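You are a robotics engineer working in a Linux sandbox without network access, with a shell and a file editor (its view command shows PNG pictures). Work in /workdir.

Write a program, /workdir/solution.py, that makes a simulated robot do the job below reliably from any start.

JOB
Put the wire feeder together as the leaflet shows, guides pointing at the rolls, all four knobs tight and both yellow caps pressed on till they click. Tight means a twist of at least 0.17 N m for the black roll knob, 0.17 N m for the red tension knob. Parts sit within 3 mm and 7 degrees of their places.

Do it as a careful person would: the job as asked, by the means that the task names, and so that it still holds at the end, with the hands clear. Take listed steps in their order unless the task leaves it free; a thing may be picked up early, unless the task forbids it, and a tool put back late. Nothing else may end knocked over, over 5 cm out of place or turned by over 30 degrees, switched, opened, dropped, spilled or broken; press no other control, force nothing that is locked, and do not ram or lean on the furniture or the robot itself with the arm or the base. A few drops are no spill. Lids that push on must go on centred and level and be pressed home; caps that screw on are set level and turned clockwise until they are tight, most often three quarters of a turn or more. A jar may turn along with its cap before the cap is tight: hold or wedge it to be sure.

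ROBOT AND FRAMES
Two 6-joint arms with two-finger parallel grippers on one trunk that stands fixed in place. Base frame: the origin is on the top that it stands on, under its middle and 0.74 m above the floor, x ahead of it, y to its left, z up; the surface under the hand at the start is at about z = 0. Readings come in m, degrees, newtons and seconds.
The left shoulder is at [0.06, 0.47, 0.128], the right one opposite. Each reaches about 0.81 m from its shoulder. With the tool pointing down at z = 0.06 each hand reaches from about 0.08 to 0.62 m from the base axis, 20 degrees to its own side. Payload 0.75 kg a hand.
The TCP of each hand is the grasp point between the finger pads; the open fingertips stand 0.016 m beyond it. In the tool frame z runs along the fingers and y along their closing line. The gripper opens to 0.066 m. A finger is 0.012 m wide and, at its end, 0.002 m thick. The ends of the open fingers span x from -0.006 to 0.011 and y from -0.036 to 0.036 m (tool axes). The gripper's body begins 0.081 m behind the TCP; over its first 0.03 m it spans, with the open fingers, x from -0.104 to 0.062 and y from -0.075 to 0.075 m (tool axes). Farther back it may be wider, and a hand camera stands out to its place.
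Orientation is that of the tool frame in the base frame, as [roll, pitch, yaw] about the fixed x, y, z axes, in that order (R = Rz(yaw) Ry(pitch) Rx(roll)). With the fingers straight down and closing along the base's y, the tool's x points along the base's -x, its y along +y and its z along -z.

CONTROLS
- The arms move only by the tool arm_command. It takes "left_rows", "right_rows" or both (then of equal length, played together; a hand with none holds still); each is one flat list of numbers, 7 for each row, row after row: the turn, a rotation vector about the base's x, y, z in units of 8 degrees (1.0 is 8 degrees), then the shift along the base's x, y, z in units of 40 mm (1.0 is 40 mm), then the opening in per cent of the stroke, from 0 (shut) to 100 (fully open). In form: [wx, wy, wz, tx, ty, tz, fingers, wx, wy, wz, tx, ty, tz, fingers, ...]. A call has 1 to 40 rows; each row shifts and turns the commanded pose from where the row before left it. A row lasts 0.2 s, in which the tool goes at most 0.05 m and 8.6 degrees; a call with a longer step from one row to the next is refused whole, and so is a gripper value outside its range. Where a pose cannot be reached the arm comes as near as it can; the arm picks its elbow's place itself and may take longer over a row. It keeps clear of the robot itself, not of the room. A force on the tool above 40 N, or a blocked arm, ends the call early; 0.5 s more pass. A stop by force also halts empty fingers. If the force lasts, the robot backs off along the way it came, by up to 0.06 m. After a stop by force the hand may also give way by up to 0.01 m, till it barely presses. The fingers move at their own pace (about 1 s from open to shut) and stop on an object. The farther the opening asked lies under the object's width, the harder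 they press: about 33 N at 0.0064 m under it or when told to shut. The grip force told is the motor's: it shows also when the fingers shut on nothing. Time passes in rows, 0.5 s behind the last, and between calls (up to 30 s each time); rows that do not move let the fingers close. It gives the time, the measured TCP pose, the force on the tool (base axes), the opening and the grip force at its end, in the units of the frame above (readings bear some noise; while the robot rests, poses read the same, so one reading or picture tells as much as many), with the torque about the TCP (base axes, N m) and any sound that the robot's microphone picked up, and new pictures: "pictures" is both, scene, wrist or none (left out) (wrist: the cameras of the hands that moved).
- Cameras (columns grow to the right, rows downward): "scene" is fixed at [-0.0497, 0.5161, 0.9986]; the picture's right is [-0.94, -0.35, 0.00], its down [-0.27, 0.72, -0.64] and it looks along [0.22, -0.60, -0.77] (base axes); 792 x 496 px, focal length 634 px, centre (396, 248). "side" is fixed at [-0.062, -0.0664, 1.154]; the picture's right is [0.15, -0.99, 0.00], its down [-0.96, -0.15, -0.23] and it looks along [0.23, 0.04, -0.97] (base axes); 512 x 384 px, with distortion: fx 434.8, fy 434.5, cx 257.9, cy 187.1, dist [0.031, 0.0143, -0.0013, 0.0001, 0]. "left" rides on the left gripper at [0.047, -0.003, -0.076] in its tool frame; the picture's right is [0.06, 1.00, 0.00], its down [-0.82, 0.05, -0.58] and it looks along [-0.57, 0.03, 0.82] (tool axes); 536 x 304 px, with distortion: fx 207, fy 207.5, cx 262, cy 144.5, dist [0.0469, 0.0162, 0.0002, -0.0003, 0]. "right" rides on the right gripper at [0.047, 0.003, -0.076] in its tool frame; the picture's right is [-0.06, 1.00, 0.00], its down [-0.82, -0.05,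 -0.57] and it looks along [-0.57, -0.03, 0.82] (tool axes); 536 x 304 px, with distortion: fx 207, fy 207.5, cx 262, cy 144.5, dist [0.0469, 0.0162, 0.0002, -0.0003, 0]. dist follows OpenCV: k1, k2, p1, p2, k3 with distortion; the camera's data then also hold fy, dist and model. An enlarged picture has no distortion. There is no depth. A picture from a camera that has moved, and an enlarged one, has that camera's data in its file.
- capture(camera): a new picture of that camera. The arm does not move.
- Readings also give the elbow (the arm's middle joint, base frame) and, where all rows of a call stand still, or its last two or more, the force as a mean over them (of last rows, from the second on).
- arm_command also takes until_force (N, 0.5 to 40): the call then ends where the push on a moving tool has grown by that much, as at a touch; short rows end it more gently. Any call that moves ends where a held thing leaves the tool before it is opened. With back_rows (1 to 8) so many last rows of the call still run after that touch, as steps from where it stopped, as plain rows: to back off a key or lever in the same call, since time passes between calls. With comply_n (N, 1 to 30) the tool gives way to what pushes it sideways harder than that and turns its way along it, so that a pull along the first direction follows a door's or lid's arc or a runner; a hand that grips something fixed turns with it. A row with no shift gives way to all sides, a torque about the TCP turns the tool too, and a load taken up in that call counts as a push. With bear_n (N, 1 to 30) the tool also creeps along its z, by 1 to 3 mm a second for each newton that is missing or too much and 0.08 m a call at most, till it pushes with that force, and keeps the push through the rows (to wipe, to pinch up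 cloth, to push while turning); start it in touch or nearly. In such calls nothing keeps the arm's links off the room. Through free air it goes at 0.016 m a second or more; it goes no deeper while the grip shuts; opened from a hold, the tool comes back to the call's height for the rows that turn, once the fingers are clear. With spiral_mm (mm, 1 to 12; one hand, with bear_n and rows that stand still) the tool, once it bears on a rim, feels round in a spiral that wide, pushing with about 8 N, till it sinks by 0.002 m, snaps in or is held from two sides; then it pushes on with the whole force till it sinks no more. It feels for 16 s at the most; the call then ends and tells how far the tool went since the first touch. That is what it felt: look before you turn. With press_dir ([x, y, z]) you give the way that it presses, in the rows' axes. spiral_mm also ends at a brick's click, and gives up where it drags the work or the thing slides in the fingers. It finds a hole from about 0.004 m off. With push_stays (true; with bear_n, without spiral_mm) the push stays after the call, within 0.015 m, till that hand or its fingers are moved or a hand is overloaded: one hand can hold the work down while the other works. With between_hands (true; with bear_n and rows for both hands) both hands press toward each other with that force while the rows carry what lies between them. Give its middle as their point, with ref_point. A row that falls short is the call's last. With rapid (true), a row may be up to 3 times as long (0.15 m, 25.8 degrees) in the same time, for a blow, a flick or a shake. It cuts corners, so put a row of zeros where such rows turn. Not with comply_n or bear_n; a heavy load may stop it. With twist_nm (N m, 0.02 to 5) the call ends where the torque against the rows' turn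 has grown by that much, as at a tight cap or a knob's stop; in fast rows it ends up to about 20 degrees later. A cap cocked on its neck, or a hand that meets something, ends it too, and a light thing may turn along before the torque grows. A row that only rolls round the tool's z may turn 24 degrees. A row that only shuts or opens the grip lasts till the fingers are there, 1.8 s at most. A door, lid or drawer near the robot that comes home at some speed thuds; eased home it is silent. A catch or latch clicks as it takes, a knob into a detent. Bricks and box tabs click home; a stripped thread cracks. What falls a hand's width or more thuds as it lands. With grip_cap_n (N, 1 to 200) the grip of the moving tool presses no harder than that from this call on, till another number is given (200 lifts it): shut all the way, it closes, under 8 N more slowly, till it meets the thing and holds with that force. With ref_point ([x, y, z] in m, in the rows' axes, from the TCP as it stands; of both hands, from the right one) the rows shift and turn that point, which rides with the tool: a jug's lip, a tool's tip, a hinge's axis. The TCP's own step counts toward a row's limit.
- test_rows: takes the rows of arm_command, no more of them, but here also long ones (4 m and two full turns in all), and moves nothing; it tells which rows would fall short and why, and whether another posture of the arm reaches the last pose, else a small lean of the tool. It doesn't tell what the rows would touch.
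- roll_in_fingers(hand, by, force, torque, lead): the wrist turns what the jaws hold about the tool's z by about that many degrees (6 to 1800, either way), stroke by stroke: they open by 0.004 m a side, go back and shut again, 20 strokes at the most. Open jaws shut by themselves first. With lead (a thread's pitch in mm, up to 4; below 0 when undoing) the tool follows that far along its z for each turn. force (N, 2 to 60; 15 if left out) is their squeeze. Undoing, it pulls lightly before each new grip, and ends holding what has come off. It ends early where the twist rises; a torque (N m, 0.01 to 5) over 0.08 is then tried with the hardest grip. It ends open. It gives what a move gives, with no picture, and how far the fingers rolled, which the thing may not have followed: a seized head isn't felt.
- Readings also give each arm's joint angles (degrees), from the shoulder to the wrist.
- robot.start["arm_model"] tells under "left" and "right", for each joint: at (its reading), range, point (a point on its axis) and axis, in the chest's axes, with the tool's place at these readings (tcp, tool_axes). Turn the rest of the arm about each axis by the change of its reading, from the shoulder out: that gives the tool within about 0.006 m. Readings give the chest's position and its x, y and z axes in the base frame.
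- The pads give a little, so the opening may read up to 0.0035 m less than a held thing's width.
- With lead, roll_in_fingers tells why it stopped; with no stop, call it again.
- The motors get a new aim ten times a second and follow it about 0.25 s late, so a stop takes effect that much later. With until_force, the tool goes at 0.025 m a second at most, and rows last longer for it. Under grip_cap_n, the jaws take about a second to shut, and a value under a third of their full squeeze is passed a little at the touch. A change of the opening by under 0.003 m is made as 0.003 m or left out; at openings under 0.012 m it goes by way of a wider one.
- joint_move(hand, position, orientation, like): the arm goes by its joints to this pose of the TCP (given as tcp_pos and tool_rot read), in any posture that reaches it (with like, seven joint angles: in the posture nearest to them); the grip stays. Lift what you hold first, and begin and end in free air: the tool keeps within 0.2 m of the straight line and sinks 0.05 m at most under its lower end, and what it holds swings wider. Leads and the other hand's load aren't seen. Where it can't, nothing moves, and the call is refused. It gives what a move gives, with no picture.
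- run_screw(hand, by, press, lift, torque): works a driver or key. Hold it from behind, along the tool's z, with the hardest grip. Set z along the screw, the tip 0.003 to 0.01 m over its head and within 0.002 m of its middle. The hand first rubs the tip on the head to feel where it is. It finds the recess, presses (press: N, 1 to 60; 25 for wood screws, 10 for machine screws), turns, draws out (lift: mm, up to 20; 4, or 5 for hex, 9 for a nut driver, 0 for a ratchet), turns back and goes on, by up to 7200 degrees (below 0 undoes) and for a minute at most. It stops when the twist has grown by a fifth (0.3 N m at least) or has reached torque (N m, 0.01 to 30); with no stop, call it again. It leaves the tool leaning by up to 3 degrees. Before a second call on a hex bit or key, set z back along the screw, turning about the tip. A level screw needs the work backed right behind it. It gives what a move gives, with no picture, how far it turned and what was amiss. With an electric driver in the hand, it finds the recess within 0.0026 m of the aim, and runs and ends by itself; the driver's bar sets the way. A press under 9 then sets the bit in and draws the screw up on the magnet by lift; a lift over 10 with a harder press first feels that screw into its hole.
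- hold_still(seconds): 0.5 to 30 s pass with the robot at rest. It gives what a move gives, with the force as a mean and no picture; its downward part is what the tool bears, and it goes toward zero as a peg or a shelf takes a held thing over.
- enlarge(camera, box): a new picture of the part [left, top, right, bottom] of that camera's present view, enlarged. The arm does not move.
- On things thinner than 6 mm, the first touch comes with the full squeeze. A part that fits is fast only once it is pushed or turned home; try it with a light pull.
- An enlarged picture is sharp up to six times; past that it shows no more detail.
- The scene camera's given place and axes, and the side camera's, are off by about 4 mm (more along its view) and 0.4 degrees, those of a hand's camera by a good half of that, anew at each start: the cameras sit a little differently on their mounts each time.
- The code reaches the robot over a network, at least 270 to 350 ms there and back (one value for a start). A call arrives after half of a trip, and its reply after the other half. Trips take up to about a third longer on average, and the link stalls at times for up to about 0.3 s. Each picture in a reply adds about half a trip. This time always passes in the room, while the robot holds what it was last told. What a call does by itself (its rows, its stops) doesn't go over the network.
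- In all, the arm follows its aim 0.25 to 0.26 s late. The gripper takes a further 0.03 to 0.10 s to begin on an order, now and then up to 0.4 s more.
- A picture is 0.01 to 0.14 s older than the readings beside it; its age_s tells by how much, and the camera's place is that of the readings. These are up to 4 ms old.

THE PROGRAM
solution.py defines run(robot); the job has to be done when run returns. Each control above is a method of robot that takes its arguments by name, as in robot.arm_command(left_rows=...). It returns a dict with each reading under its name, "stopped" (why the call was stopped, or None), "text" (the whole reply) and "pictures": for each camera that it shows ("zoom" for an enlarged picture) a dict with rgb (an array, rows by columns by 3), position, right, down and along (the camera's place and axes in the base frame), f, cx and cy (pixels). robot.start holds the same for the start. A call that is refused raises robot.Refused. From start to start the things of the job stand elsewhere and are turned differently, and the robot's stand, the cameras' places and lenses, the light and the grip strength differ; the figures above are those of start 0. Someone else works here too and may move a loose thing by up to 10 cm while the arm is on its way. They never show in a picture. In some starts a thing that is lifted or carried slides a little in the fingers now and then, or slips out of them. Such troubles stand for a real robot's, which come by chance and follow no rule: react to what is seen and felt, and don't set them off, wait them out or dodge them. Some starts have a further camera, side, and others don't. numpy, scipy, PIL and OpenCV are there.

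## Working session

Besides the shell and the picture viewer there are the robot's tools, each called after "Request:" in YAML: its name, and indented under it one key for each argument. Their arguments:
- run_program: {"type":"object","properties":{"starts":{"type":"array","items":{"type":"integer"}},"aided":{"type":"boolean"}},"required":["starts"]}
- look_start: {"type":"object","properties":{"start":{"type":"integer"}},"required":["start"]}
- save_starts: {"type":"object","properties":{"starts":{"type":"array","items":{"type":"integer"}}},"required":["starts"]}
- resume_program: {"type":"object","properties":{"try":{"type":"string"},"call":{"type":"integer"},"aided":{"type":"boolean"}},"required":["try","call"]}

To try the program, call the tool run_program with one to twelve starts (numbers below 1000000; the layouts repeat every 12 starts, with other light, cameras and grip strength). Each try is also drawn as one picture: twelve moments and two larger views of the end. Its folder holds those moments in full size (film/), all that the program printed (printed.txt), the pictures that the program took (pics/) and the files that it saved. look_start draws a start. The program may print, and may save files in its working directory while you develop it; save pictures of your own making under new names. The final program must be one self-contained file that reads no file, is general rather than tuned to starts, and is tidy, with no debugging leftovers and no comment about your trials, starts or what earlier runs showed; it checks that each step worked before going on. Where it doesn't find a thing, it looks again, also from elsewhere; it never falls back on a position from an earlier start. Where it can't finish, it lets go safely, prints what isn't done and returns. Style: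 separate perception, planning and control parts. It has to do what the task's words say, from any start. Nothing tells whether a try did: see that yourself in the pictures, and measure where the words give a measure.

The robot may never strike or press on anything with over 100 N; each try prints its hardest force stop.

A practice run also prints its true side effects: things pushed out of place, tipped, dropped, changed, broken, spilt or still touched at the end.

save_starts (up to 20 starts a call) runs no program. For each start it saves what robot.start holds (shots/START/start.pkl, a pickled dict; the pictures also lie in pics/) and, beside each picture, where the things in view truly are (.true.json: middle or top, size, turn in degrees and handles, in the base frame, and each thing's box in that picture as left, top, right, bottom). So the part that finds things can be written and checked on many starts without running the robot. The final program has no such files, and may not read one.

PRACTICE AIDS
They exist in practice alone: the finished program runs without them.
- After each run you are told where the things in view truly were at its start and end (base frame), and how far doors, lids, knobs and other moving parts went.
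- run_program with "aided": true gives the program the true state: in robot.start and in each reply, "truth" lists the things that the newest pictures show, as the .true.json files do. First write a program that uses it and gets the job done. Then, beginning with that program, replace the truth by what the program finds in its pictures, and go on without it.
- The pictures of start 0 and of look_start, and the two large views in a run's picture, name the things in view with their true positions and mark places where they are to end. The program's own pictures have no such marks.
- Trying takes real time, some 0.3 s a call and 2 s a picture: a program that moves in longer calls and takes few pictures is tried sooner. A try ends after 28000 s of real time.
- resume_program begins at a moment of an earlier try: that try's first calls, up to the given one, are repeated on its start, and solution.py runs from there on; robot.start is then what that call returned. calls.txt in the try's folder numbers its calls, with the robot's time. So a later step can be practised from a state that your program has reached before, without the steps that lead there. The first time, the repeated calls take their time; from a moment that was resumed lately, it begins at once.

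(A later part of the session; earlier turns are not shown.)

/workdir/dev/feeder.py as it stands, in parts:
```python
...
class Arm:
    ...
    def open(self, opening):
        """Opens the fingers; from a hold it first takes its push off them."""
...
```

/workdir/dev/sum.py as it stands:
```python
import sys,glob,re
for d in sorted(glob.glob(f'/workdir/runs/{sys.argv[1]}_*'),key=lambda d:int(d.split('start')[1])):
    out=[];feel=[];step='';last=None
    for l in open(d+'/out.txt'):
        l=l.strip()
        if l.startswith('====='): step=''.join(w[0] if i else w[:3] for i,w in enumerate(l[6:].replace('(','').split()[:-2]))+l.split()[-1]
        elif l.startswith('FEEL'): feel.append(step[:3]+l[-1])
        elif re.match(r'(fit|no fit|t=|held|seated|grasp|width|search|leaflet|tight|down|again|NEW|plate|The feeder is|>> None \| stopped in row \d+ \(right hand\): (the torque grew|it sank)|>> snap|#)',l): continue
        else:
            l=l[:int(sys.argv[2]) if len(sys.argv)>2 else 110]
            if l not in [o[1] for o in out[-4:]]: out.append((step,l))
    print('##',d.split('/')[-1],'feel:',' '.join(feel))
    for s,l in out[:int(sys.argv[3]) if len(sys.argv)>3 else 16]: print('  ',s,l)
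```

Request:
run_program:
  starts: [24,25,26,27,28,29,30,31,32,33,34,44]
  aided: true

```text
start 24: the program ran to its end; ended at 1955 s after 878 calls; force stops 0; side effects: none; picture: runs/014_start24/film.png
truly, at the start (base frame, m): blue wire guide middle [0.105, -0.026, 0.015], turned 4.0 degrees; white wire guide middle [0.278, -0.018, 0.015], turned -138.0 degrees; brass wire guide middle [0.373, -0.097, 0.015], turned -128.0 degrees; drive roll middle [0.108, 0.111, 0.007], turned -129.0 degrees; pressure arm middle [0.25, -0.394, 0.012], turned -123.0 degrees; drive roll middle [0.276, 0.113, 0.007], turned 174.0 degrees; pressure arm middle [0.111, -0.181, 0.012], turned -44.0 degrees; black roll knob middle [0.4, -0.007, 0.009], turned -164.0 degrees; red tension knob middle [0.169, -0.375, 0.016], turned -176.0 degrees; yellow pivot cap middle [0.257, -0.491, 0.008], turned -100.0 degrees; black roll knob middle [0.296, 0.062, 0.009], turned -92.0 degrees; red tension knob middle [0.34, -0.372, 0.016], turned -142.0 degrees; yellow pivot cap middle [0.396, -0.406, 0.008], turned -100.0 degrees; brass retaining cap middle [0.31, 0.49, 0.016], turned -90.0 degrees; leaflet middle [0.559, 0.34, 0.133], turned -90.0 degrees; copper nozzle middle [0.22, 0.49, 0.023], turned -90.0 degrees
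truly, at the end (base frame, m): blue wire guide middle [0.27, -0.08, 0.042], turned -90.0 degrees; white wire guide middle [0.27, -0.17, 0.042], turned -90.0 degrees; brass wire guide middle [0.27, -0.261, 0.042], turned 90.0 degrees; drive roll middle [0.25, -0.125, 0.048], turned -177.0 degrees; pressure arm middle [0.3, -0.215, 0.047], turned -90.0 degrees; drive roll middle [0.25, -0.215, 0.048], turned -1.0 degrees; pressure arm middle [0.3, -0.124, 0.047], turned -90.0 degrees; black roll knob middle [0.25, -0.215, 0.064], turned 173.0 degrees; red tension knob middle [0.169, -0.375, 0.016], turned -176.0 degrees; yellow pivot cap middle [0.382, -0.19, 0.058], turned -70.0 degrees; black roll knob middle [0.25, -0.125, 0.064], turned -131.0 degrees; red tension knob middle [0.34, -0.372, 0.016], turned -142.0 degrees; yellow pivot cap middle [0.316, -0.151, 0.061], turned -70.0 degrees; brass retaining cap middle [0.31, 0.49, 0.016], turned -90.0 degrees; leaflet middle [0.559, 0.34, 0.133], turned -90.0 degrees; copper nozzle middle [0.22, 0.49, 0.023], turned -90.0 degrees
real time 1765 cpu 160 calls 879

start 25: the program ran to its end; ended at 1171 s after 509 calls; force stops 0; side effects: none; picture: runs/014_start25/film.png
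truly, at the start (base frame, m): blue wire guide middle [0.08, -0.061, 0.015], turned 1.0 degrees; white wire guide middle [0.309, 0.022, 0.015], turned -101.0 degrees; brass wire guide middle [0.347, 0.017, 0.015], turned -88.0 degrees; drive roll middle [0.157, -0.014, 0.007], turned -99.0 degrees; pressure arm middle [0.132, -0.308, 0.012], turned -6.0 degrees; drive roll middle [0.239, 0.11, 0.007], turned 79.0 degrees; pressure arm middle [0.438, -0.312, 0.012], turned 144.0 degrees; black roll knob middle [0.388, -0.065, 0.009], turned 113.0 degrees; red tension knob middle [0.034, -0.335, 0.016], turned -101.0 degrees; yellow pivot cap middle [0.323, -0.344, 0.008], turned 55.0 degrees; black roll knob middle [0.461, -0.014, 0.009], turned 34.0 degrees; red tension knob middle [0.198, -0.469, 0.016], turned -54.0 degrees; yellow pivot cap middle [0.314, -0.46, 0.008], turned 92.0 degrees; brass retaining cap middle [0.31, 0.49, 0.016], turned -90.0 degrees; leaflet middle [0.559, 0.34, 0.133], turned -90.0 degrees; copper nozzle middle [0.22, 0.49, 0.023], turned -90.0 degrees
truly, at the end (base frame, m): blue wire guide middle [0.27, -0.08, 0.042], turned -89.0 degrees; white wire guide middle [0.27, -0.17, 0.042], turned -90.0 degrees; brass wire guide middle [0.27, -0.262, 0.042], turned 90.0 degrees; drive roll middle [0.25, -0.125, 0.048], turned -180.0 degrees; pressure arm middle [0.3, -0.215, 0.047], turned -90.0 degrees; drive roll middle [0.25, -0.215, 0.048], turned 90.0 degrees; pressure arm middle [0.3, -0.125, 0.047], turned -90.0 degrees; black roll knob middle [0.25, -0.215, 0.064], turned 51.0 degrees; red tension knob middle [0.034, -0.335, 0.016], turned -101.0 degrees; yellow pivot cap middle [0.344, -0.321, 0.008], turned 31.0 degrees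; black roll knob middle [0.25, -0.125, 0.064], turned 18.0 degrees; red tension knob middle [0.198, -0.469, 0.016], turned -54.0 degrees; yellow pivot cap middle [0.316, -0.151, 0.061], turned 138.0 degrees; brass retaining cap middle [0.31, 0.49, 0.016], turned -90.0 degrees; leaflet middle [0.559, 0.34, 0.133], turned -90.0 degrees; copper nozzle middle [0.22, 0.49, 0.023], turned -90.0 degrees
real time 1082 cpu 103 calls 510

start 26: the program ran to its end; ended at 593 s after 294 calls; force stops 0; side effects: none; picture: runs/014_start26/film.png
truly, at the start (base frame, m): blue wire guide middle [0.284, 0.108, 0.015], turned 100.0 degrees; white wire guide middle [0.202, -0.001, 0.015], turned -63.0 degrees; brass wire guide middle [0.42, -0.095, 0.015], turned 76.0 degrees; drive roll middle [0.202, 0.096, 0.007], turned 178.0 degrees; pressure arm middle [0.135, -0.327, 0.012], turned 43.0 degrees; drive roll middle [0.387, 0.076, 0.007], turned -79.0 degrees; pressure arm middle [0.417, -0.344, 0.012], turned 122.0 degrees; black roll knob middle [0.381, 0.004, 0.009], turned -61.0 degrees; red tension knob middle [0.269, -0.353, 0.016], turned 16.0 degrees; yellow pivot cap middle [0.333, -0.423, 0.008], turned 135.0 degrees; black roll knob middle [0.416, 0.18, 0.009], turned -52.0 degrees; red tension knob middle [0.247, -0.423, 0.016], turned -77.0 degrees; yellow pivot cap middle [0.45, -0.428, 0.008], turned 27.0 degrees; brass retaining cap middle [0.31, 0.49, 0.016], turned -90.0 degrees; leaflet middle [0.559, 0.34, 0.133], turned -90.0 degrees; copper nozzle middle [0.22, 0.49, 0.023], turned -90.0 degrees
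truly, at the end (base frame, m): blue wire guide middle [0.27, -0.08, 0.042], turned -90.0 degrees; white wire guide middle [0.27, -0.17, 0.042], turned -90.0 degrees; brass wire guide middle [0.27, -0.262, 0.042], turned 90.0 degrees; drive roll middle [0.25, -0.125, 0.048], turned -179.0 degrees; pressure arm middle [0.135, -0.327, 0.012], turned 43.0 degrees; drive roll middle [0.25, -0.215, 0.048], turned -180.0 degrees; pressure arm middle [0.417, -0.344, 0.012], turned 122.0 degrees; black roll knob middle [0.2, 0.02, 0.009], turned -178.0 degrees; red tension knob middle [0.269, -0.353, 0.016], turned 16.0 degrees; yellow pivot cap middle [0.333, -0.423, 0.008], turned 135.0 degrees; black roll knob middle [0.25, -0.125, 0.064], turned -161.0 degrees; red tension knob middle [0.247, -0.423, 0.016], turned -77.0 degrees; yellow pivot cap middle [0.45, -0.428, 0.008], turned 27.0 degrees; scrap tray middle [0.23, 0.22, 0.013], turned -90.0 degrees; burnt electrode middle [0.335, 0.2, 0.022], turned -90.0 degrees; brass retaining cap middle [0.31, 0.49, 0.016], turned -90.0 degrees
real time 619 cpu 55 calls 295

start 27: the program ran to its end; ended at 265 s after 189 calls; force stops 0; side effects: none; picture: runs/014_start27/film.png
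truly, at the start (base frame, m): blue wire guide middle [0.15, -0.065, 0.015], turned 15.0 degrees; white wire guide middle [0.251, 0.048, 0.015], turned -100.0 degrees; brass wire guide middle [0.369, 0.003, 0.015], turned -121.0 degrees; drive roll middle [0.102, 0.084, 0.007], turned 4.0 degrees; pressure arm middle [0.246, -0.41, 0.012], turned -176.0 degrees; drive roll middle [0.194, 0.096, 0.007], turned 62.0 degrees; pressure arm middle [0.438, -0.095, 0.012], turned 12.0 degrees; black roll knob middle [0.329, 0.067, 0.009], turned -37.0 degrees; red tension knob middle [0.089, -0.243, 0.016], turned 155.0 degrees; yellow pivot cap middle [0.483, -0.301, 0.008], turned -74.0 degrees; black roll knob middle [0.447, 0.082, 0.009], turned 11.0 degrees; red tension knob middle [0.432, -0.286, 0.016], turned 38.0 degrees; yellow pivot cap middle [0.341, -0.334, 0.008], turned 131.0 degrees; burnt electrode middle [0.335, 0.2, 0.022], turned -90.0 degrees; scrap tray middle [0.23, 0.22, 0.013], turned -90.0 degrees; new electrode middle [0.335, 0.25, 0.022], turned -90.0 degrees
truly, at the end (base frame, m): blue wire guide middle [0.15, -0.065, 0.015], turned 15.0 degrees; white wire guide middle [0.251, 0.048, 0.015], turned -100.0 degrees; brass wire guide middle [0.369, 0.003, 0.015], turned -121.0 degrees; drive roll middle [0.102, 0.084, 0.007], turned 4.0 degrees; pressure arm middle [0.246, -0.41, 0.012], turned -176.0 degrees; drive roll middle [0.194, 0.096, 0.007], turned 62.0 degrees; pressure arm middle [0.438, -0.095, 0.012], turned 12.0 degrees; black roll knob middle [0.329, 0.067, 0.009], turned -37.0 degrees; red tension knob middle [0.089, -0.243, 0.016], turned 155.0 degrees; yellow pivot cap middle [0.483, -0.301, 0.008], turned -74.0 degrees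; black roll knob middle [0.447, 0.082, 0.009], turned 11.0 degrees; red tension knob middle [0.432, -0.286, 0.016], turned 38.0 degrees; yellow pivot cap middle [0.341, -0.334, 0.008], turned 131.0 degrees; scrap tray middle [0.23, 0.22, 0.013], turned -90.0 degrees; burnt electrode middle [0.335, 0.2, 0.022], turned -90.0 degrees; new electrode middle [0.335, 0.25, 0.022], turned -90.0 degrees
real time 406 cpu 49 calls 190

start 28: the program ran to its end; ended at 1142 s after 568 calls; force stops 0; side effects: none; picture: runs/014_start28/film.png
truly, at the start (base frame, m): blue wire guide middle [0.092, -0.038, 0.015], turned 65.0 degrees; white wire guide middle [0.396, -0.024, 0.015], turned 110.0 degrees; brass wire guide middle [0.457, -0.005, 0.015], turned -6.0 degrees; drive roll middle [0.105, 0.111, 0.007], turned -126.0 degrees; pressure arm middle [0.179, -0.205, 0.012], turned 72.0 degrees; drive roll middle [0.26, 0.113, 0.007], turned -126.0 degrees; pressure arm middle [0.435, -0.273, 0.012], turned -35.0 degrees; black roll knob middle [0.352, 0.09, 0.009], turned 19.0 degrees; red tension knob middle [0.22, -0.337, 0.016], turned -89.0 degrees; yellow pivot cap middle [0.242, -0.438, 0.008], turned -114.0 degrees; black roll knob middle [0.283, 0.045, 0.009], turned -26.0 degrees; red tension knob middle [0.381, -0.455, 0.016], turned 71.0 degrees; yellow pivot cap middle [0.29, -0.411, 0.008], turned 81.0 degrees; brass retaining cap middle [0.31, 0.49, 0.016], turned -90.0 degrees; copper nozzle middle [0.22, 0.49, 0.023], turned -90.0 degrees; leaflet middle [0.559, 0.34, 0.133], turned -90.0 degrees
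truly, at the end (base frame, m): blue wire guide middle [0.27, -0.08, 0.042], turned -92.0 degrees; white wire guide middle [0.27, -0.17, 0.042], turned 90.0 degrees; brass wire guide middle [0.27, -0.262, 0.042], turned 90.0 degrees; drive roll middle [0.25, -0.125, 0.048], turned 180.0 degrees; pressure arm middle [0.299, -0.126, 0.047], turned -90.0 degrees; drive roll middle [0.25, -0.215, 0.048], turned -89.0 degrees; pressure arm middle [0.299, -0.215, 0.047], turned -90.0 degrees; black roll knob middle [0.25, -0.215, 0.064], turned -44.0 degrees; red tension knob middle [0.316, -0.241, 0.069], turned -131.0 degrees; yellow pivot cap middle [0.316, -0.189, 0.061], turned -69.0 degrees; black roll knob middle [0.25, -0.125, 0.064], turned -55.0 degrees; red tension knob middle [0.316, -0.099, 0.069], turned 67.0 degrees; yellow pivot cap middle [0.316, -0.151, 0.061], turned 124.0 degrees; brass retaining cap middle [0.31, 0.49, 0.016], turned -90.0 degrees; copper nozzle middle [0.22, 0.49, 0.023], turned -90.0 degrees; leaflet middle [0.559, 0.34, 0.133], turned -90.0 degrees
real time 1135 cpu 82 calls 569

start 29: the program ran to its end; ended at 1213 s after 518 calls; force stops 0; side effects: none; picture: runs/014_start29/film.png
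truly, at the start (base frame, m): blue wire guide middle [0.186, -0.079, 0.015], turned -115.0 degrees; white wire guide middle [0.128, -0.081, 0.015], turned 116.0 degrees; brass wire guide middle [0.389, -0.079, 0.015], turned -95.0 degrees; drive roll middle [0.14, 0.123, 0.007], turned 25.0 degrees; pressure arm middle [0.22, -0.383, 0.012], turned -163.0 degrees; drive roll middle [0.365, 0.003, 0.007], turned -96.0 degrees; pressure arm middle [0.027, -0.278, 0.012], turned -105.0 degrees; black roll knob middle [0.305, 0.014, 0.009], turned -78.0 degrees; red tension knob middle [0.203, -0.483, 0.016], turned 169.0 degrees; yellow pivot cap middle [0.357, -0.34, 0.008], turned -30.0 degrees; black roll knob middle [0.421, 0.102, 0.009], turned 3.0 degrees; red tension knob middle [0.253, -0.479, 0.016], turned 18.0 degrees; yellow pivot cap middle [0.312, -0.335, 0.008], turned -179.0 degrees; brass retaining cap middle [0.31, 0.49, 0.016], turned -90.0 degrees; leaflet middle [0.559, 0.34, 0.133], turned -90.0 degrees; copper nozzle middle [0.22, 0.49, 0.023], turned -90.0 degrees
truly, at the end (base frame, m): blue wire guide middle [0.27, -0.08, 0.042], turned -89.0 degrees; white wire guide middle [0.27, -0.17, 0.042], turned 90.0 degrees; brass wire guide middle [0.27, -0.261, 0.042], turned 90.0 degrees; drive roll middle [0.25, -0.215, 0.048], turned 3.0 degrees; pressure arm middle [0.299, -0.215, 0.047], turned -91.0 degrees; drive roll middle [0.25, -0.125, 0.048], turned 0.0 degrees; pressure arm middle [0.3, -0.125, 0.047], turned -90.0 degrees; black roll knob middle [0.25, -0.125, 0.064], turned -127.0 degrees; red tension knob middle [0.203, -0.483, 0.016], turned 169.0 degrees; yellow pivot cap middle [0.316, -0.151, 0.061], turned -14.0 degrees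; black roll knob middle [0.25, -0.215, 0.064], turned 4.0 degrees; red tension knob middle [0.253, -0.479, 0.016], turned 18.0 degrees; yellow pivot cap middle [0.261, -0.32, 0.008], turned 62.0 degrees; brass retaining cap middle [0.31, 0.49, 0.016], turned -90.0 degrees; leaflet middle [0.559, 0.34, 0.133], turned -90.0 degrees; copper nozzle middle [0.22, 0.49, 0.023], turned -90.0 degrees
real time 1210 cpu 131 calls 519

start 30: the program ran to its end; ended at 1395 s after 632 calls; force stops 0; side effects: none; picture: runs/014_start30/film.png
truly, at the start (base frame, m): blue wire guide middle [0.097, 0.046, 0.015], turned -63.0 degrees; white wire guide middle [0.302, -0.039, 0.015], turned -152.0 degrees; brass wire guide middle [0.403, -0.025, 0.015], turned -63.0 degrees; drive roll middle [0.216, 0.126, 0.007], turned -82.0 degrees; pressure arm middle [0.125, -0.235, 0.012], turned 173.0 degrees; drive roll middle [0.281, 0.125, 0.007], turned -60.0 degrees; pressure arm middle [0.023, -0.323, 0.012], turned -37.0 degrees; black roll knob middle [0.326, 0.022, 0.009], turned -124.0 degrees; red tension knob middle [0.369, -0.368, 0.016], turned -34.0 degrees; yellow pivot cap middle [0.253, -0.483, 0.008], turned 53.0 degrees; black roll knob middle [0.394, 0.118, 0.009], turned -75.0 degrees; red tension knob middle [0.268, -0.426, 0.016], turned -30.0 degrees; yellow pivot cap middle [0.295, -0.376, 0.008], turned -135.0 degrees; brass retaining cap middle [0.31, 0.49, 0.016], turned -90.0 degrees; leaflet middle [0.559, 0.34, 0.133], turned -90.0 degrees; copper nozzle middle [0.22, 0.49, 0.023], turned -90.0 degrees
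truly, at the end (base frame, m): blue wire guide middle [0.27, -0.08, 0.042], turned -90.0 degrees; white wire guide middle [0.27, -0.17, 0.042], turned -90.0 degrees; brass wire guide middle [0.27, -0.261, 0.042], turned 90.0 degrees; drive roll middle [0.25, -0.125, 0.048], turned -87.0 degrees; pressure arm middle [0.299, -0.125, 0.047], turned -89.0 degrees; drive roll middle [0.25, -0.215, 0.048], turned -90.0 degrees; pressure arm middle [0.299, -0.215, 0.047], turned -90.0 degrees; black roll knob middle [0.25, -0.125, 0.064], turned -140.0 degrees; red tension knob middle [0.316, -0.099, 0.069], turned -18.0 degrees; yellow pivot cap middle [0.316, -0.151, 0.061], turned 113.0 degrees; black roll knob middle [0.25, -0.215, 0.064], turned -174.0 degrees; red tension knob middle [0.316, -0.241, 0.069], turned -50.0 degrees; yellow pivot cap middle [0.316, -0.189, 0.061], turned -90.0 degrees; brass retaining cap middle [0.31, 0.49, 0.016], turned -90.0 degrees; leaflet middle [0.559, 0.34, 0.133], turned -90.0 degrees; copper nozzle middle [0.22, 0.49, 0.023], turned -90.0 degrees
real time 1400 cpu 184 calls 633

start 31: the program ran to its end; ended at 1599 s after 855 calls; force stops 0; side effects: none; picture: runs/014_start31/film.png
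truly, at the start (base frame, m): blue wire guide middle [0.11, -0.17, 0.015], turned -16.0 degrees; white wire guide middle [0.206, -0.093, 0.015], turned 85.0 degrees; brass wire guide middle [0.281, -0.048, 0.015], turned -14.0 degrees; drive roll middle [0.115, 0.083, 0.007], turned -19.0 degrees; pressure arm middle [0.253, -0.394, 0.012], turned -172.0 degrees; drive roll middle [0.273, 0.008, 0.007], turned 59.0 degrees; pressure arm middle [0.137, -0.251, 0.012], turned -27.0 degrees; black roll knob middle [0.368, -0.037, 0.009], turned -77.0 degrees; red tension knob middle [-0.002, -0.324, 0.016], turned 28.0 degrees; yellow pivot cap middle [0.266, -0.523, 0.008], turned -109.0 degrees; black roll knob middle [0.387, 0.076, 0.009], turned 20.0 degrees; red tension knob middle [0.368, -0.529, 0.016], turned 37.0 degrees; yellow pivot cap middle [0.379, -0.38, 0.008], turned 164.0 degrees; brass retaining cap middle [0.31, 0.44, 0.016], turned -90.0 degrees; copper nozzle middle [0.22, 0.44, 0.023], turned -90.0 degrees; leaflet middle [0.559, 0.29, 0.133], turned -90.0 degrees
truly, at the end (base frame, m): blue wire guide middle [0.27, -0.13, 0.042], turned -90.0 degrees; white wire guide middle [0.27, -0.22, 0.042], turned 90.0 degrees; brass wire guide middle [0.27, -0.312, 0.042], turned 90.0 degrees; drive roll middle [0.25, -0.265, 0.048], turned -1.0 degrees; pressure arm middle [0.299, -0.266, 0.047], turned -90.0 degrees; drive roll middle [0.25, -0.175, 0.048], turned 3.0 degrees; pressure arm middle [0.3, -0.175, 0.047], turned -90.0 degrees; black roll knob middle [0.25, -0.175, 0.064], turned -82.0 degrees; red tension knob middle [0.316, -0.291, 0.069], turned -109.0 degrees; yellow pivot cap middle [0.316, -0.201, 0.061], turned -63.0 degrees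; black roll knob middle [0.25, -0.265, 0.064], turned -55.0 degrees; red tension knob middle [0.316, -0.149, 0.069], turned 63.0 degrees; yellow pivot cap middle [0.316, -0.239, 0.061], turned -155.0 degrees; brass retaining cap middle [0.31, 0.44, 0.016], turned -90.0 degrees; copper nozzle middle [0.22, 0.44, 0.023], turned -90.0 degrees; leaflet middle [0.559, 0.29, 0.133], turned -90.0 degrees
real time 1600 cpu 130 calls 856

start 32: the program ran to its end; ended at 1243 s after 597 calls; force stops 0; side effects: none; picture: runs/014_start32/film.png
truly, at the start (base frame, m): blue wire guide middle [0.191, -0.056, 0.015], turned 88.0 degrees; white wire guide middle [0.252, -0.014, 0.015], turned 139.0 degrees; brass wire guide middle [0.316, 0.071, 0.015], turned 80.0 degrees; drive roll middle [0.204, 0.073, 0.007], turned -92.0 degrees; pressure arm middle [0.171, -0.146, 0.012], turned 77.0 degrees; drive roll middle [0.374, 0.094, 0.007], turned 25.0 degrees; pressure arm middle [0.207, -0.371, 0.012], turned -102.0 degrees; black roll knob middle [0.378, -0.093, 0.009], turned -113.0 degrees; red tension knob middle [0.279, -0.379, 0.016], turned -138.0 degrees; yellow pivot cap middle [0.274, -0.481, 0.008], turned 123.0 degrees; black roll knob middle [0.475, 0.087, 0.009], turned 18.0 degrees; red tension knob middle [0.362, -0.336, 0.016], turned 109.0 degrees; yellow pivot cap middle [0.34, -0.467, 0.008], turned 100.0 degrees; brass retaining cap middle [0.31, 0.49, 0.016], turned -90.0 degrees; leaflet middle [0.559, 0.34, 0.133], turned -90.0 degrees; copper nozzle middle [0.22, 0.49, 0.023], turned -90.0 degrees
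truly, at the end (base frame, m): blue wire guide middle [0.27, -0.08, 0.042], turned -90.0 degrees; white wire guide middle [0.27, -0.17, 0.042], turned 90.0 degrees; brass wire guide middle [0.27, -0.262, 0.042], turned 90.0 degrees; drive roll middle [0.25, -0.125, 0.048], turned -87.0 degrees; pressure arm middle [0.3, -0.125, 0.047], turned -91.0 degrees; drive roll middle [0.25, -0.215, 0.048], turned 88.0 degrees; pressure arm middle [0.3, -0.216, 0.047], turned -90.0 degrees; black roll knob middle [0.25, -0.125, 0.064], turned -153.0 degrees; red tension knob middle [0.316, -0.099, 0.069], turned -146.0 degrees; yellow pivot cap middle [0.316, -0.189, 0.061], turned 168.0 degrees; black roll knob middle [0.25, -0.215, 0.064], turned -63.0 degrees; red tension knob middle [0.316, -0.241, 0.069], turned 77.0 degrees; yellow pivot cap middle [0.316, -0.151, 0.061], turned 147.0 degrees; brass retaining cap middle [0.31, 0.49, 0.016], turned -90.0 degrees; leaflet middle [0.559, 0.34, 0.133], turned -90.0 degrees; copper nozzle middle [0.22, 0.49, 0.023], turned -90.0 degrees
real time 1250 cpu 93 calls 598

start 33: the program ran to its end; ended at 967 s after 565 calls; force stops 0; side effects: none; picture: runs/014_start33/film.png
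truly, at the start (base frame, m): blue wire guide middle [0.249, 0.011, 0.015], turned -110.0 degrees; white wire guide middle [0.293, 0.014, 0.015], turned -101.0 degrees; brass wire guide middle [0.188, -0.064, 0.015], turned -66.0 degrees; drive roll middle [0.19, 0.063, 0.007], turned -82.0 degrees; pressure arm middle [0.428, -0.368, 0.012], turned 90.0 degrees; drive roll middle [0.257, 0.112, 0.007], turned -146.0 degrees; pressure arm middle [0.257, -0.381, 0.012], turned -144.0 degrees; black roll knob middle [0.386, 0.152, 0.009], turned 177.0 degrees; red tension knob middle [0.161, -0.364, 0.016], turned -155.0 degrees; yellow pivot cap middle [0.265, -0.474, 0.008], turned -111.0 degrees; black roll knob middle [0.374, 0.003, 0.009], turned -109.0 degrees; red tension knob middle [0.354, -0.431, 0.016], turned -121.0 degrees; yellow pivot cap middle [0.429, -0.465, 0.008], turned -143.0 degrees; brass retaining cap middle [0.31, 0.49, 0.016], turned -90.0 degrees; leaflet middle [0.559, 0.34, 0.133], turned -90.0 degrees; copper nozzle middle [0.22, 0.49, 0.023], turned -90.0 degrees
truly, at the end (base frame, m): blue wire guide middle [0.27, -0.08, 0.042], turned -89.0 degrees; white wire guide middle [0.27, -0.17, 0.042], turned -90.0 degrees; brass wire guide middle [-0.018, -0.254, 0.007], turned -60.0 degrees; drive roll middle [0.19, 0.063, 0.007], turned -82.0 degrees; pressure arm middle [0.428, -0.368, 0.012], turned 90.0 degrees; drive roll middle [0.257, 0.112, 0.007], turned -146.0 degrees; pressure arm middle [0.257, -0.381, 0.012], turned -144.0 degrees; black roll knob middle [0.386, 0.152, 0.009], turned 177.0 degrees; red tension knob middle [0.161, -0.364, 0.016], turned -155.0 degrees; yellow pivot cap middle [0.265, -0.474, 0.008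], turned -111.0 degrees; black roll knob middle [0.374, 0.003, 0.009], turned -109.0 degrees; red tension knob middle [0.354, -0.431, 0.016], turned -121.0 degrees; yellow pivot cap middle [0.429, -0.465, 0.008], turned -143.0 degrees; brass retaining cap middle [0.31, 0.49, 0.016], turned -90.0 degrees; leaflet middle [0.559, 0.34, 0.133], turned -90.0 degrees; copper nozzle middle [0.22, 0.49, 0.023], turned -90.0 degrees
real time 1021 cpu 118 calls 566

start 34: the program ran to its end; ended at 1090 s after 548 calls; force stops 0; side effects: none; picture: runs/014_start34/film.png
truly, at the start (base frame, m): blue wire guide middle [0.306, 0.015, 0.015], turned -107.0 degrees; white wire guide middle [0.241, 0.036, 0.015], turned -85.0 degrees; brass wire guide middle [0.444, -0.04, 0.015], turned -50.0 degrees; drive roll middle [0.1, -0.017, 0.007], turned 23.0 degrees; pressure arm middle [0.178, -0.267, 0.012], turned 94.0 degrees; drive roll middle [0.11, 0.055, 0.007], turned 72.0 degrees; pressure arm middle [0.535, -0.404, 0.012], turned 133.0 degrees; black roll knob middle [0.386, -0.042, 0.009], turned -148.0 degrees; red tension knob middle [0.199, -0.427, 0.016], turned -81.0 degrees; yellow pivot cap middle [0.359, -0.35, 0.008], turned -85.0 degrees; black roll knob middle [0.473, 0.028, 0.009], turned -63.0 degrees; red tension knob middle [0.35, -0.418, 0.016], turned 137.0 degrees; yellow pivot cap middle [0.421, -0.391, 0.008], turned 19.0 degrees; brass retaining cap middle [0.31, 0.49, 0.016], turned -90.0 degrees; leaflet middle [0.559, 0.34, 0.133], turned -90.0 degrees; copper nozzle middle [0.22, 0.49, 0.023], turned -90.0 degrees
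truly, at the end (base frame, m): blue wire guide middle [0.27, -0.08, 0.042], turned -90.0 degrees; white wire guide middle [0.27, -0.17, 0.042], turned -90.0 degrees; brass wire guide middle [0.27, -0.262, 0.042], turned 89.0 degrees; drive roll middle [0.25, -0.215, 0.048], turned -93.0 degrees; pressure arm middle [0.3, -0.124, 0.047], turned -91.0 degrees; drive roll middle [0.25, -0.125, 0.048], turned 93.0 degrees; pressure arm middle [0.299, -0.215, 0.047], turned -90.0 degrees; black roll knob middle [0.25, -0.125, 0.064], turned 172.0 degrees; red tension knob middle [0.316, -0.241, 0.069], turned -166.0 degrees; yellow pivot cap middle [0.316, -0.189, 0.061], turned -70.0 degrees; black roll knob middle [0.25, -0.215, 0.064], turned 131.0 degrees; red tension knob middle [0.316, -0.099, 0.069], turned 168.0 degrees; yellow pivot cap middle [0.316, -0.151, 0.061], turned 49.0 degrees; brass retaining cap middle [0.31, 0.49, 0.016], turned -90.0 degrees; leaflet middle [0.559, 0.34, 0.133], turned -90.0 degrees; copper nozzle middle [0.22, 0.49, 0.023], turned -90.0 degrees
real time 1057 cpu 68 calls 549

start 44: the program ran to its end; ended at 1087 s after 520 calls; force stops 0; side effects: none; picture: runs/014_start44/film.png
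truly, at the start (base frame, m): blue wire guide middle [0.191, -0.056, 0.015], turned 88.0 degrees; white wire guide middle [0.252, -0.014, 0.015], turned 139.0 degrees; brass wire guide middle [0.316, 0.071, 0.015], turned 80.0 degrees; drive roll middle [0.204, 0.073, 0.007], turned -92.0 degrees; pressure arm middle [0.171, -0.146, 0.012], turned 77.0 degrees; drive roll middle [0.374, 0.094, 0.007], turned 25.0 degrees; pressure arm middle [0.207, -0.371, 0.012], turned -102.0 degrees; black roll knob middle [0.378, -0.093, 0.009], turned -113.0 degrees; red tension knob middle [0.279, -0.379, 0.016], turned -138.0 degrees; yellow pivot cap middle [0.274, -0.481, 0.008], turned 123.0 degrees; black roll knob middle [0.475, 0.087, 0.009], turned 18.0 degrees; red tension knob middle [0.362, -0.336, 0.016], turned 109.0 degrees; yellow pivot cap middle [0.34, -0.467, 0.008], turned 100.0 degrees; brass retaining cap middle [0.31, 0.49, 0.016], turned -90.0 degrees; leaflet middle [0.559, 0.34, 0.133], turned -90.0 degrees; copper nozzle middle [0.22, 0.49, 0.023], turned -90.0 degrees
truly, at the end (base frame, m): blue wire guide middle [0.27, -0.08, 0.042], turned -90.0 degrees; white wire guide middle [0.27, -0.17, 0.042], turned 90.0 degrees; brass wire guide middle [0.27, -0.262, 0.042], turned 90.0 degrees; drive roll middle [0.25, -0.125, 0.048], turned -90.0 degrees; pressure arm middle [0.299, -0.124, 0.047], turned -91.0 degrees; drive roll middle [0.25, -0.215, 0.048], turned -1.0 degrees; pressure arm middle [0.3, -0.215, 0.047], turned -90.0 degrees; black roll knob middle [0.25, -0.125, 0.064], turned -97.0 degrees; red tension knob middle [0.316, -0.099, 0.069], turned -139.0 degrees; yellow pivot cap middle [0.316, -0.151, 0.061], turned 169.0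 degrees; black roll knob middle [0.25, -0.215, 0.064], turned -93.0 degrees; red tension knob middle [0.316, -0.241, 0.069], turned 98.0 degrees; yellow pivot cap middle [0.316, -0.189, 0.061], turned 148.0 degrees; brass retaining cap middle [0.31, 0.49, 0.016], turned -90.0 degrees; leaflet middle [0.559, 0.34, 0.133], turned -90.0 degrees; copper nozzle middle [0.22, 0.49, 0.023], turned -90.0 degrees
real time 1061 cpu 79 calls 521
```

```bash
cd /workdir/dev; sed -i "s/r'(fit|no fit|/r'(SETBACK|fit|no fit|/" sum.py; python3 - <<'E'
s=open('sum.py').read()
s=s.replace("        elif l.startswith('FEEL')","        elif step.startswith('las') and l.startswith('INSPECT'): continue\n        elif l.startswith('FEEL')")
open('sum.py','w').write(s)
E
python3 sum.py 014 110 22
```

```text
## 014_start24 feel: blu0 bra0 dri0 pre0 pre1
   whigm32 ASIDE [0. 9. 0.]
   blarkos189 DROPPED at [ 250.2 -214.6   97. ] call 201
   blarkos189 >> None | the held thing left the tool (practice)
   blarkos189 black roll knob (outlet side): the part has slipped out of the fingers
   blarkos206 INSPECT black roll knob (outlet side)
   yelcis299 DROPPED at [ 318.2 -150.6  108.2] call 308
   yelcis299 yellow cap (inlet side): the part has slipped out of the fingers
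   yelcis313 INSPECT yellow cap (inlet side)
   yelcis313 UNSEAT yellow cap (inlet side) (np.float64(0.0), 0.39095167769476885)
   yelcos358 yellow cap (outlet side): no such part was found where the hand can take it
   yelcos815 Giving up: yellow cap (outlet side) went wrong too often.
   yelcos815 Not done: yellow cap (outlet side), red tension knob (inlet side), red tension knob (outlet side)
## 014_start25 feel: blu0 blu1 pre0 pre1
   whigm40 set down at [ 135. -145.    0.] 0.0
   blarkis130 DROPPED at [384.6 -62.6  60.7] call 137
   blarkis130 >> None | the held thing left the tool (practice)
   blarkis130 black roll knob (inlet side): the part has slipped out of the fingers
   blarkis142 set down at [195.  20.   0.] 0.0
   preaos327 >> None | stopped in row 6 (right hand): the held thing left the tool; the commanded pose is now the measured 
   preaos327 pressure arm (outlet side): the part has slipped out of the fingers
   yelcos383 DROPPED at [ 328.7 -249.2  120. ] call 392
   yelcos383 >> None | the held thing left the tool (practice)
   yelcos383 yellow cap (outlet side): the part has slipped out of the fingers
   yelcos397 yellow cap (outlet side): the part does not stay where it was seen
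   yelcos495 Giving up: yellow cap (outlet side) went wrong too often.
   yelcos495 Not done: yellow cap (outlet side), red tension knob (inlet side), red tension knob (outlet side)
## 014_start26 feel: bra0
    FORGET drive roll [ 425.9 -342.7    6.8]
   driros101 set down at [ 120.  -175.    -0.3] 0.0
   blarkis137 DROPPED at [296.4 -65.4 125.7] call 147
   blarkis137 >> None | the held thing left the tool (practice)
   blarkis137 black roll knob (inlet side): the part has slipped out of the fingers
   blarkis152 set down at [ 120. -160.    0.] 0.0
   blarkos256 set down at [195.  20.   0.] 0.0
   blarkos256 black roll knob (outlet side): something is in the way
   blarkos271 >> None | row 1 (row 1: the arm would meet the robot's body; short by 0.007 m and 1.0 degrees)
   blarkos271 black roll knob (outlet side): row 1 (row 1: the arm would meet the robot's body; short by 0.007 m and 1.0 deg
   blarkos271 >> None | row 1 (row 1: the arm would meet the robot's body; short by 0.008 m and 1.0 degrees)
   blarkos271 black roll knob (outlet side): row 1 (row 1: the arm would meet the robot's body; short by 0.008 m and 1.0 deg
   blarkos271 >> None | row 1 (row 1: the arm would meet the robot's body; short by 0.009 m and 1.0 degrees)
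   blarkos271 black roll knob (outlet side): row 1 (row 1: the arm would meet the robot's body; short by 0.009 m and 1.0 deg
   blarkos271 Giving up: black roll knob (outlet side) went wrong too often.
   blarkos271 set down at [ 105. -160.    0.] 0.0
   blarkos271 >> None | row 1 (row 1: the arm would meet the robot's body; short by 0.008 m and 1.0 degrees)
   blarkos271 >> None | row 1 (row 1: the arm would meet the robot's body; short by 0.007 m and 1.0 degrees)
   blarkos271 Not done: black roll knob (outlet side), pressure arm (inlet side), pressure arm (outlet side), yellow cap (in
## 014_start27 feel: 
   blugis18 UNSEEN
   blugis18 >> None | stopped in row 11 (right hand): the arm was blocked (hand on the other arm); the commanded pose is n
   blugis18 blue guide (inlet side): stopped in row 11 (right hand): the arm was blocked (hand on the other arm); the comm
   blugis38 >> None | stopped in row 6 (right hand): the arm was blocked (hand on the other arm); the commanded pose is no
   blugis38 blue guide (inlet side): stopped in row 6 (right hand): the arm was blocked (hand on the other arm); the comma
   blugis76 blue guide (inlet side): the fingers did not get down beside the part
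   blugis171 Giving up: blue guide (inlet side) went wrong too often.
   blugis171 Not done: blue guide (inlet side), white guide (middle), brass guide (outlet side), drive roll (inlet side), d
## 014_start28 feel: pre0
    FORGET black roll knob [ 200.7 -208.1    9. ]
   bragos55 set down at [  73.7 -192.2    0. ] 0.0
   driros108 FORGET black roll knob [286.4  48.9   9. ]
   blarkos194 set down at [195.  20.   0.] 0.0
   preais271 DROPPED at [ 305.6 -103.8  125.5] call 280
   preais271 >> None | the held thing left the tool (practice)
   preais271 pressure arm (inlet side): the part has slipped out of the fingers
   preais285 INSPECT pressure arm (inlet side)
   preais285 UNSEAT pressure arm (inlet side) (np.float64(0.23800817669944746), 0.18459770166790065)
   preais285 set down at [  36.6 -175.4    0. ] 0.0
   redtkis387 DROPPED at [ 385.1 -453.6   68.3] call 394
   redtkis387 >> None | the held thing left the tool (practice)
   redtkis387 red tension knob (inlet side): the part has slipped out of the fingers
## 014_start29 feel: bra0
   blugis18 set down at [  75. -171.    0.] 0.0
   whigm53 DROPPED at [ 273.4 -157.5  117.5] call 62
   whigm53 >> None | the held thing left the tool (practice)
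   whigm53 white guide (middle): the part has slipped out of the fingers
   whigm67 INSPECT white guide (middle)
   whigm67 UNSEAT white guide (middle) (np.float64(0.0), 0.289660185693961)
   whigm67 set down at [ 120.  -159.9    6.9] 90.0
   whigm67 set down at [ 120. -160.    0.] 0.0
   whigm67 ROUTE TIGHT [-15, -16, -22, -26, -28]
   whigm67 FORGET pressure arm [ 212.  -373.7   11.5]
   whigm67 ROUTE TIGHT [-14, -6, -15, -24, -29, -36]
   bragos127 FORGET drive roll [ 223.2 -390.9    6.8]
   blarkos258 set down at [ 105. -160.    0.] 0.0
   yelcos396 DROPPED at [ 317.8 -328.1   62.1] call 403
   yelcos396 >> None | the held thing left the tool (practice)
   yelcos396 yellow cap (outlet side): the part has slipped out of the fingers
   yelcos408 yellow cap (outlet side): the part does not stay where it was seen
   yelcos504 Giving up: yellow cap (outlet side) went wrong too often.
   yelcos504 Not done: yellow cap (outlet side), red tension knob (inlet side), red tension knob (outlet side)
## 014_start30 feel: pre0
   whigm37 FORGET white guide [309.4 -42.1  14.9]
   whigm37 GONE
   whigm37 >> None | stopped in row 6 (right hand): the force on the tool changed by as much as was asked; the commanded 
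   whigm37 white guide (middle): stopped in row 6 (right hand): the force on the tool changed by as much as was asked; th
   whigm59 white guide (middle): the part does not stay where it was seen
   whigm75 FORGET white guide [308.5 -42.6  15. ]
   whigm75 GONE
   whigm75 UNSEEN
   whigm75 >> None | stopped in row 7 (right hand): the force on the tool changed by as much as was asked; the commanded 
   whigm75 white guide (middle): stopped in row 7 (right hand): the force on the tool changed by as much as was asked; th
   whigm99 ASIDE [4.5 7.8 0. ]
   whigm99 set down at [   0. -190.    0.] 0.0
   whigm99 set down at [ -15. -190.    0.] 0.0
   whigm99 ROUTE TIGHT [-8, -16, -25, -29]
   whigm99 ROUTE TIGHT [-7, -10, -22, -30]
   driros192 set down at [195.   20.   -0.3] 0.0
   blarkos303 set down at [195.  20.   0.] 0.0
   preaos409 set down at [   8.4 -250.4    0. ] 0.0
## 014_start31 feel: 
   blugis22 DROPPED at [ 268.6 -120.8   77.4] call 33
   blugis22 >> None | the held thing left the tool (practice)
   blugis22 blue guide (inlet side): the part has slipped out of the fingers
   blugis38 INSPECT blue guide (inlet side)
   blugis38 UNSEAT blue guide (inlet side) (np.float64(0.0), 0.498894356851923)
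   blugis38 ASIDE [7.8 4.5 0. ]
   blugis38 set down at [  34.1 -175.1    6.9] 90.0
   blugis38 blue guide (inlet side): the part cannot be taken up in a way that fits
   blugis316 set down at [  26.6 -188.     0. ] 0.0
   blugis316 FORGET drive roll [195.5 152.2   6.8]
   whigm371 set down at [ 135. -130.    0.] 0.0
   blarkis461 DROPPED at [367.9 -28.9  55. ] call 468
   blarkis461 >> None | the held thing left the tool (practice)
   blarkis461 black roll knob (inlet side): the part has slipped out of the fingers
   blarkos537 set down at [270. -10.   0.] 0.0
   preaos642 >> None | stopped in row 5 (right hand): the held thing left the tool; the commanded pose is now the measured 
   preaos642 pressure arm (outlet side): the part has slipped out of the fingers
   preaos653 ASIDE [-0. -9.  0.]
## 014_start32 feel: 
   blugis18 set down at [  47.  -193.4    0. ] 0.0
   driros108 set down at [180.   20.   -0.3] 0.0
   blarkis143 not tight [0.2, 0.16, 0.1, 0.07, 0.04]
   blarkos228 NO GRASP [460.8 102.1   9. ] 0.0 19.406040866715347
   blarkos228 HELP [460.8 102.1   9. ] call 228
   blarkos228 ROUTE TIGHT [-10, -10, -3, -7, -5, -2, -2]
   blarkos228 set down at [195.  20.   0.] 0.0
   blarkos228 not tight [0.1, 0.06, 0.04, 0.12]
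   redtkis416 not tight [0.19, 0.25, 0.31, 0.24, 0.26, 0.22, 0.27, 0.18, 0.23, 0.06, 0.15, 0.2, 0.24, 0.26, 0.2, 0.21, 0.26,
## 014_start33 feel: 
   bragos50 set down at [  42.8 -188.7    0. ] 0.0
   bragos50 DROPPED at [  32.9 -182.1   55.3] call 61
   bragos50 >> None | the held thing left the tool (practice)
   bragos50 brass guide (outlet side): the part has slipped out of the fingers
   bragos66 FORGET brass guide [  10.  -208.7    6.9]
   bragos66 GONE
   bragos66 FORGET brass guide [  10.3 -208.4    6.9]
   bragos66 FORGET brass guide [   9.8 -208.5    6.9]
   bragos66 FORGET brass guide [   9.9 -208.4    6.9]
   bragos66 FORGET brass guide [  10.  -208.2    6.9]
   bragos66 GONE
   bragos66 brass guide (outlet side): the part does not stay where it was seen
   bragos92 set down at [  -3.3 -240.3    6.9] 90.0
   bragos92 FORGET brass guide [ -15.5 -250.1    6.9]
   bragos92 FORGET brass guide [ -14.4 -250.3    6.9]
   bragos92 GONE
   bragos92 FORGET brass guide [ -13.9 -250.2    6.9]
   bragos92 FORGET brass guide [ -14.6 -250.7    6.9]
   bragos92 FORGET brass guide [ -14.3 -250.7    6.9]
   bragos92 FORGET brass guide [ -14.3 -250.6    6.9]
   bragos92 GONE
   bragos92 brass guide (outlet side): the part does not stay where it was seen
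## 014_start34 feel: bra0
   blarkos175 DROPPED at [476.4  29.4  57.8] call 183
   blarkos175 >> None | the held thing left the tool (practice)
   blarkos175 black roll knob (outlet side): the part has slipped out of the fingers
   blarkos188 set down at [ 450. -145.    0.] 0.0
   preais285 DROPPED at [ 166.3 -292.9   61.4] call 292
   preais285 pressure arm (inlet side): the part has slipped out of the fingers
## 014_start44 feel: blu0
   blugis20 set down at [  47.  -193.4    0. ] 0.0
   whigm57 ASIDE [0. 9. 0.]
   driros113 set down at [ 135.  -250.    -0.3] 0.0
   blarkos216 ROUTE TIGHT [-6, -3, -2, -3, -3, -3, -2]
   blarkos216 set down at [ 105. -250.    0.] 0.0
```

```bash
cd /workdir/dev; head -90 ../runs/014_start27/out.txt | cut -c1-170
```

```text
  plate [ 276.1 -166.6   35. ] -89.3459592930194
# drops {'yellow cap (outlet side)': 0, 'brass guide (outlet side)': 0}
   fit 0.92 136 chi2 3.1 [ 0.2 -0.   0.1] [-0.8 -3.4 -2.6]
   fit 0.63 914 chi2 2.8 [-1.2 -3.7  1.7] [-14.4   2.5  -0.2]
   fit 0.92 136 chi2 0.3 [0.1 0.1 0. ] [-0.   0.  -0.1]
   fit 0.7 750 chi2 2.5 [0.1 0.2 0.2] [-2.4  2.6  1. ]
   fit 0.89 136 chi2 0.1 [0. 0. 0.] [ 0. -0. -0.]
   fit 0.7 720 chi2 1.6 [-0.2 -0.1 -0.2] [ 0.7  0.2 -0. ]
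   fit 0.87 136 chi2 0.2 [ 0.  0. -0.] [-0.  -0.1  0.1]
   fit 0.67 667 chi2 3.9 [-0.1 -0.1 -0.1] [0.5 0.7 1.5]
   fit 0.84 136 chi2 0.0 [ 0.  0. -0.] [-0.   0.  -0.1]
   fit 0.69 691 chi2 2.1 [ 0.1  0.1 -0. ] [-0.1  0.5  0.4]
   fit 0.63 917 chi2 0.3 [-0.1 -0.1 -0. ] [0.1 0.3 0. ]
   fit 0.7 749 chi2 0.9 [0.2 0.  0.1] [-0.2  0.2  0.2]
   fit 0.7 720 chi2 1.7 [-0.  -0.  -0.1] [0.3 0.5 0.1]
   fit 0.67 665 chi2 1.2 [-0.1  0.  -0. ] [0.1 0.2 0.7]
   fit 0.69 691 chi2 1.5 [ 0.1  0.  -0. ] [-0.1  0.4  0.3]
   no fit 0.69 338
   leaflet [ 623.2 -142.6    0. ] -91.59596969428932 1.2571038174556677
   leaflet [553.1 344.5   0. ] -89.05866947647186 0.3871040391510065
   NEW pressure arm 0.4 1.0 0.96 0.67 [ 248.7 -405.8   11.5] 0
   NEW pressure arm 0.41 1.0 0.95 0.64 [438.1 -89.4  11.5] 0
   NEW white guide 0.38 1.0 0.94 0.7 [249.8  52.5  14.9] 0
   NEW red tension knob 0.41 0.93 0.83 0.76 [ 433.3 -279.9   16. ] 0
   NEW brass guide 0.42 1.0 0.82 0.67 [371.7  15.   14.9] 0
   NEW yellow cap 0.3 1.0 0.87 0.54 [ 343.3 -329.2    8. ] 0
   again brass guide 0.36 1.0 0.84 0.58 [-3.1 -4.3  0. ]
   NEW drive roll 0.43 1.0 0.95 0.77 [99.9 86.   6.8] 0
   NEW drive roll 0.42 1.0 0.95 0.74 [190.9  99.8   6.8] 0
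   NEW red tension knob 0.26 0.94 0.87 0.81 [  90.  -240.1   16. ] 0
   NEW blue guide 0.31 0.86 0.79 0.79 [149.7 -62.3  14.9] 0
   NEW black roll knob 0.4 1.0 0.66 0.73 [327.   74.2   9. ] 0
   again brass guide 0.3 1.0 0.89 0.52 [-0.7 -2.2  0. ]
   NEW yellow cap 0.43 0.98 0.81 0.7 [ 484.8 -294.     8. ] 0
  search ['black roll knob']
   fit 0.69 664 chi2 1.4 [ 0.  -0.  -0.1] [-0.   0.3  0.4]
   again red tension knob 0.35 0.94 0.81 0.77 [ 0.6 -0.8  0. ]
   again yellow cap 0.4 1.0 0.82 0.72 [ 0.7 -0.9  0. ]
  search ['black roll knob']
   fit 0.69 663 chi2 0.2 [ 0.  -0.  -0.1] [-0.   0.1  0.1]
  search ['black roll knob']
   no fit 0.0 0
   again yellow cap 0.32 1.0 0.86 0.65 [-0.5 -1.3  0. ]
  search ['black roll knob']
   fit 0.64 201 chi2 2.4 [-0.   0.1 -0.2] [-1.2  0.4  0.5]
   again pressure arm 0.31 1.0 0.96 0.55 [ 0.1 -0.6  0. ]
   NEW black roll knob 0.39 1.0 0.7 0.75 [445.5  87.7   9. ] 0
===== blue guide (inlet side) call 18
   fit 0.66 195 chi2 1.2 [-0.   0.2 -0.2] [-0.4  0.3  0.2]
  UNSEEN
  search ['blue guide']
   fit 0.64 201 chi2 2.1 [0. 0. 0.] [-0.4  0.  -0.8]
  search ['blue guide']
   fit 0.63 202 chi2 0.2 [ 0.   0.1 -0. ] [-0.1 -0.  -0.2]
  search ['blue guide']
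   fit 0.64 202 chi2 0.1 [-0.   0.1  0. ] [-0.   0.  -0.2]
  search ['blue guide']
   fit 0.65 202 chi2 0.0 [ 0.   0.1 -0. ] [-0.  -0.   0.1]
  search ['blue guide']
   fit 0.64 202 chi2 0.2 [-0.  0.  0.] [-0.2  0.1 -0.3]
  search ['blue guide']
   fit 0.66 202 chi2 0.4 [-0.  0.  0.] [-0.2  0.1 -0.3]
  search ['blue guide']
   fit 0.66 202 chi2 1.2 [0.  0.1 0. ] [ 0.2  0.1 -0.3]
  search ['blue guide']
   >> None | stopped in row 11 (right hand): the arm was blocked (hand on the other arm); the commanded pose is now the measured one
blue guide (inlet side): stopped in row 11 (right hand): the arm was blocked (hand on the other arm); the commanded pose is now the measured one
  SETBACK at call 35
   fit 0.7 499 chi2 1.7 [-0.1  0.   0.1] [0.5 0.3 0.6]
===== blue guide (inlet side) call 38
  search ['blue guide']
   fit 0.67 383 chi2 1.2 [-0.  -0.   0.1] [-0.  -0.4  0.1]
   again black roll knob 0.37 1.0 0.67 0.79 [ 0.4 -1.9  0. ]
  search ['blue guide']
   fit 0.66 382 chi2 0.5 [-0.1  0.   0.1] [0.1 0.  0.3]
  search ['blue guide']
   fit 0.67 380 chi2 0.7 [-0.1  0.   0.1] [0.2 0.  0. ]
  search ['blue guide']
   fit 0.66 380 chi2 0.3 [-0.1  0.   0.1] [ 0.1 -0.1  0.1]
  search ['blue guide']
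   fit 0.67 380 chi2 0.9 [-0.1  0.   0.1] [0.1 0.1 0.3]
  search ['blue guide']
   fit 0.67 380 chi2 0.3 [-0.1  0.   0. ] [ 0.1 -0.   0.1]
  search ['blue guide']
   fit 0.65 381 chi2 1.7 [-0.1  0.   0.1] [-0.2  0.1  0.2]
  search ['blue guide']
   fit 0.69 361 chi2 2.9 [-0.1 -0.   0. ] [-0.4  0.1  0. ]
  search ['blue guide']
   fit 0.68 360 chi2 2.1 [-0.1  0.1  0.1] [ 0.  -0.2 -0.2]
  search ['blue guide']
```

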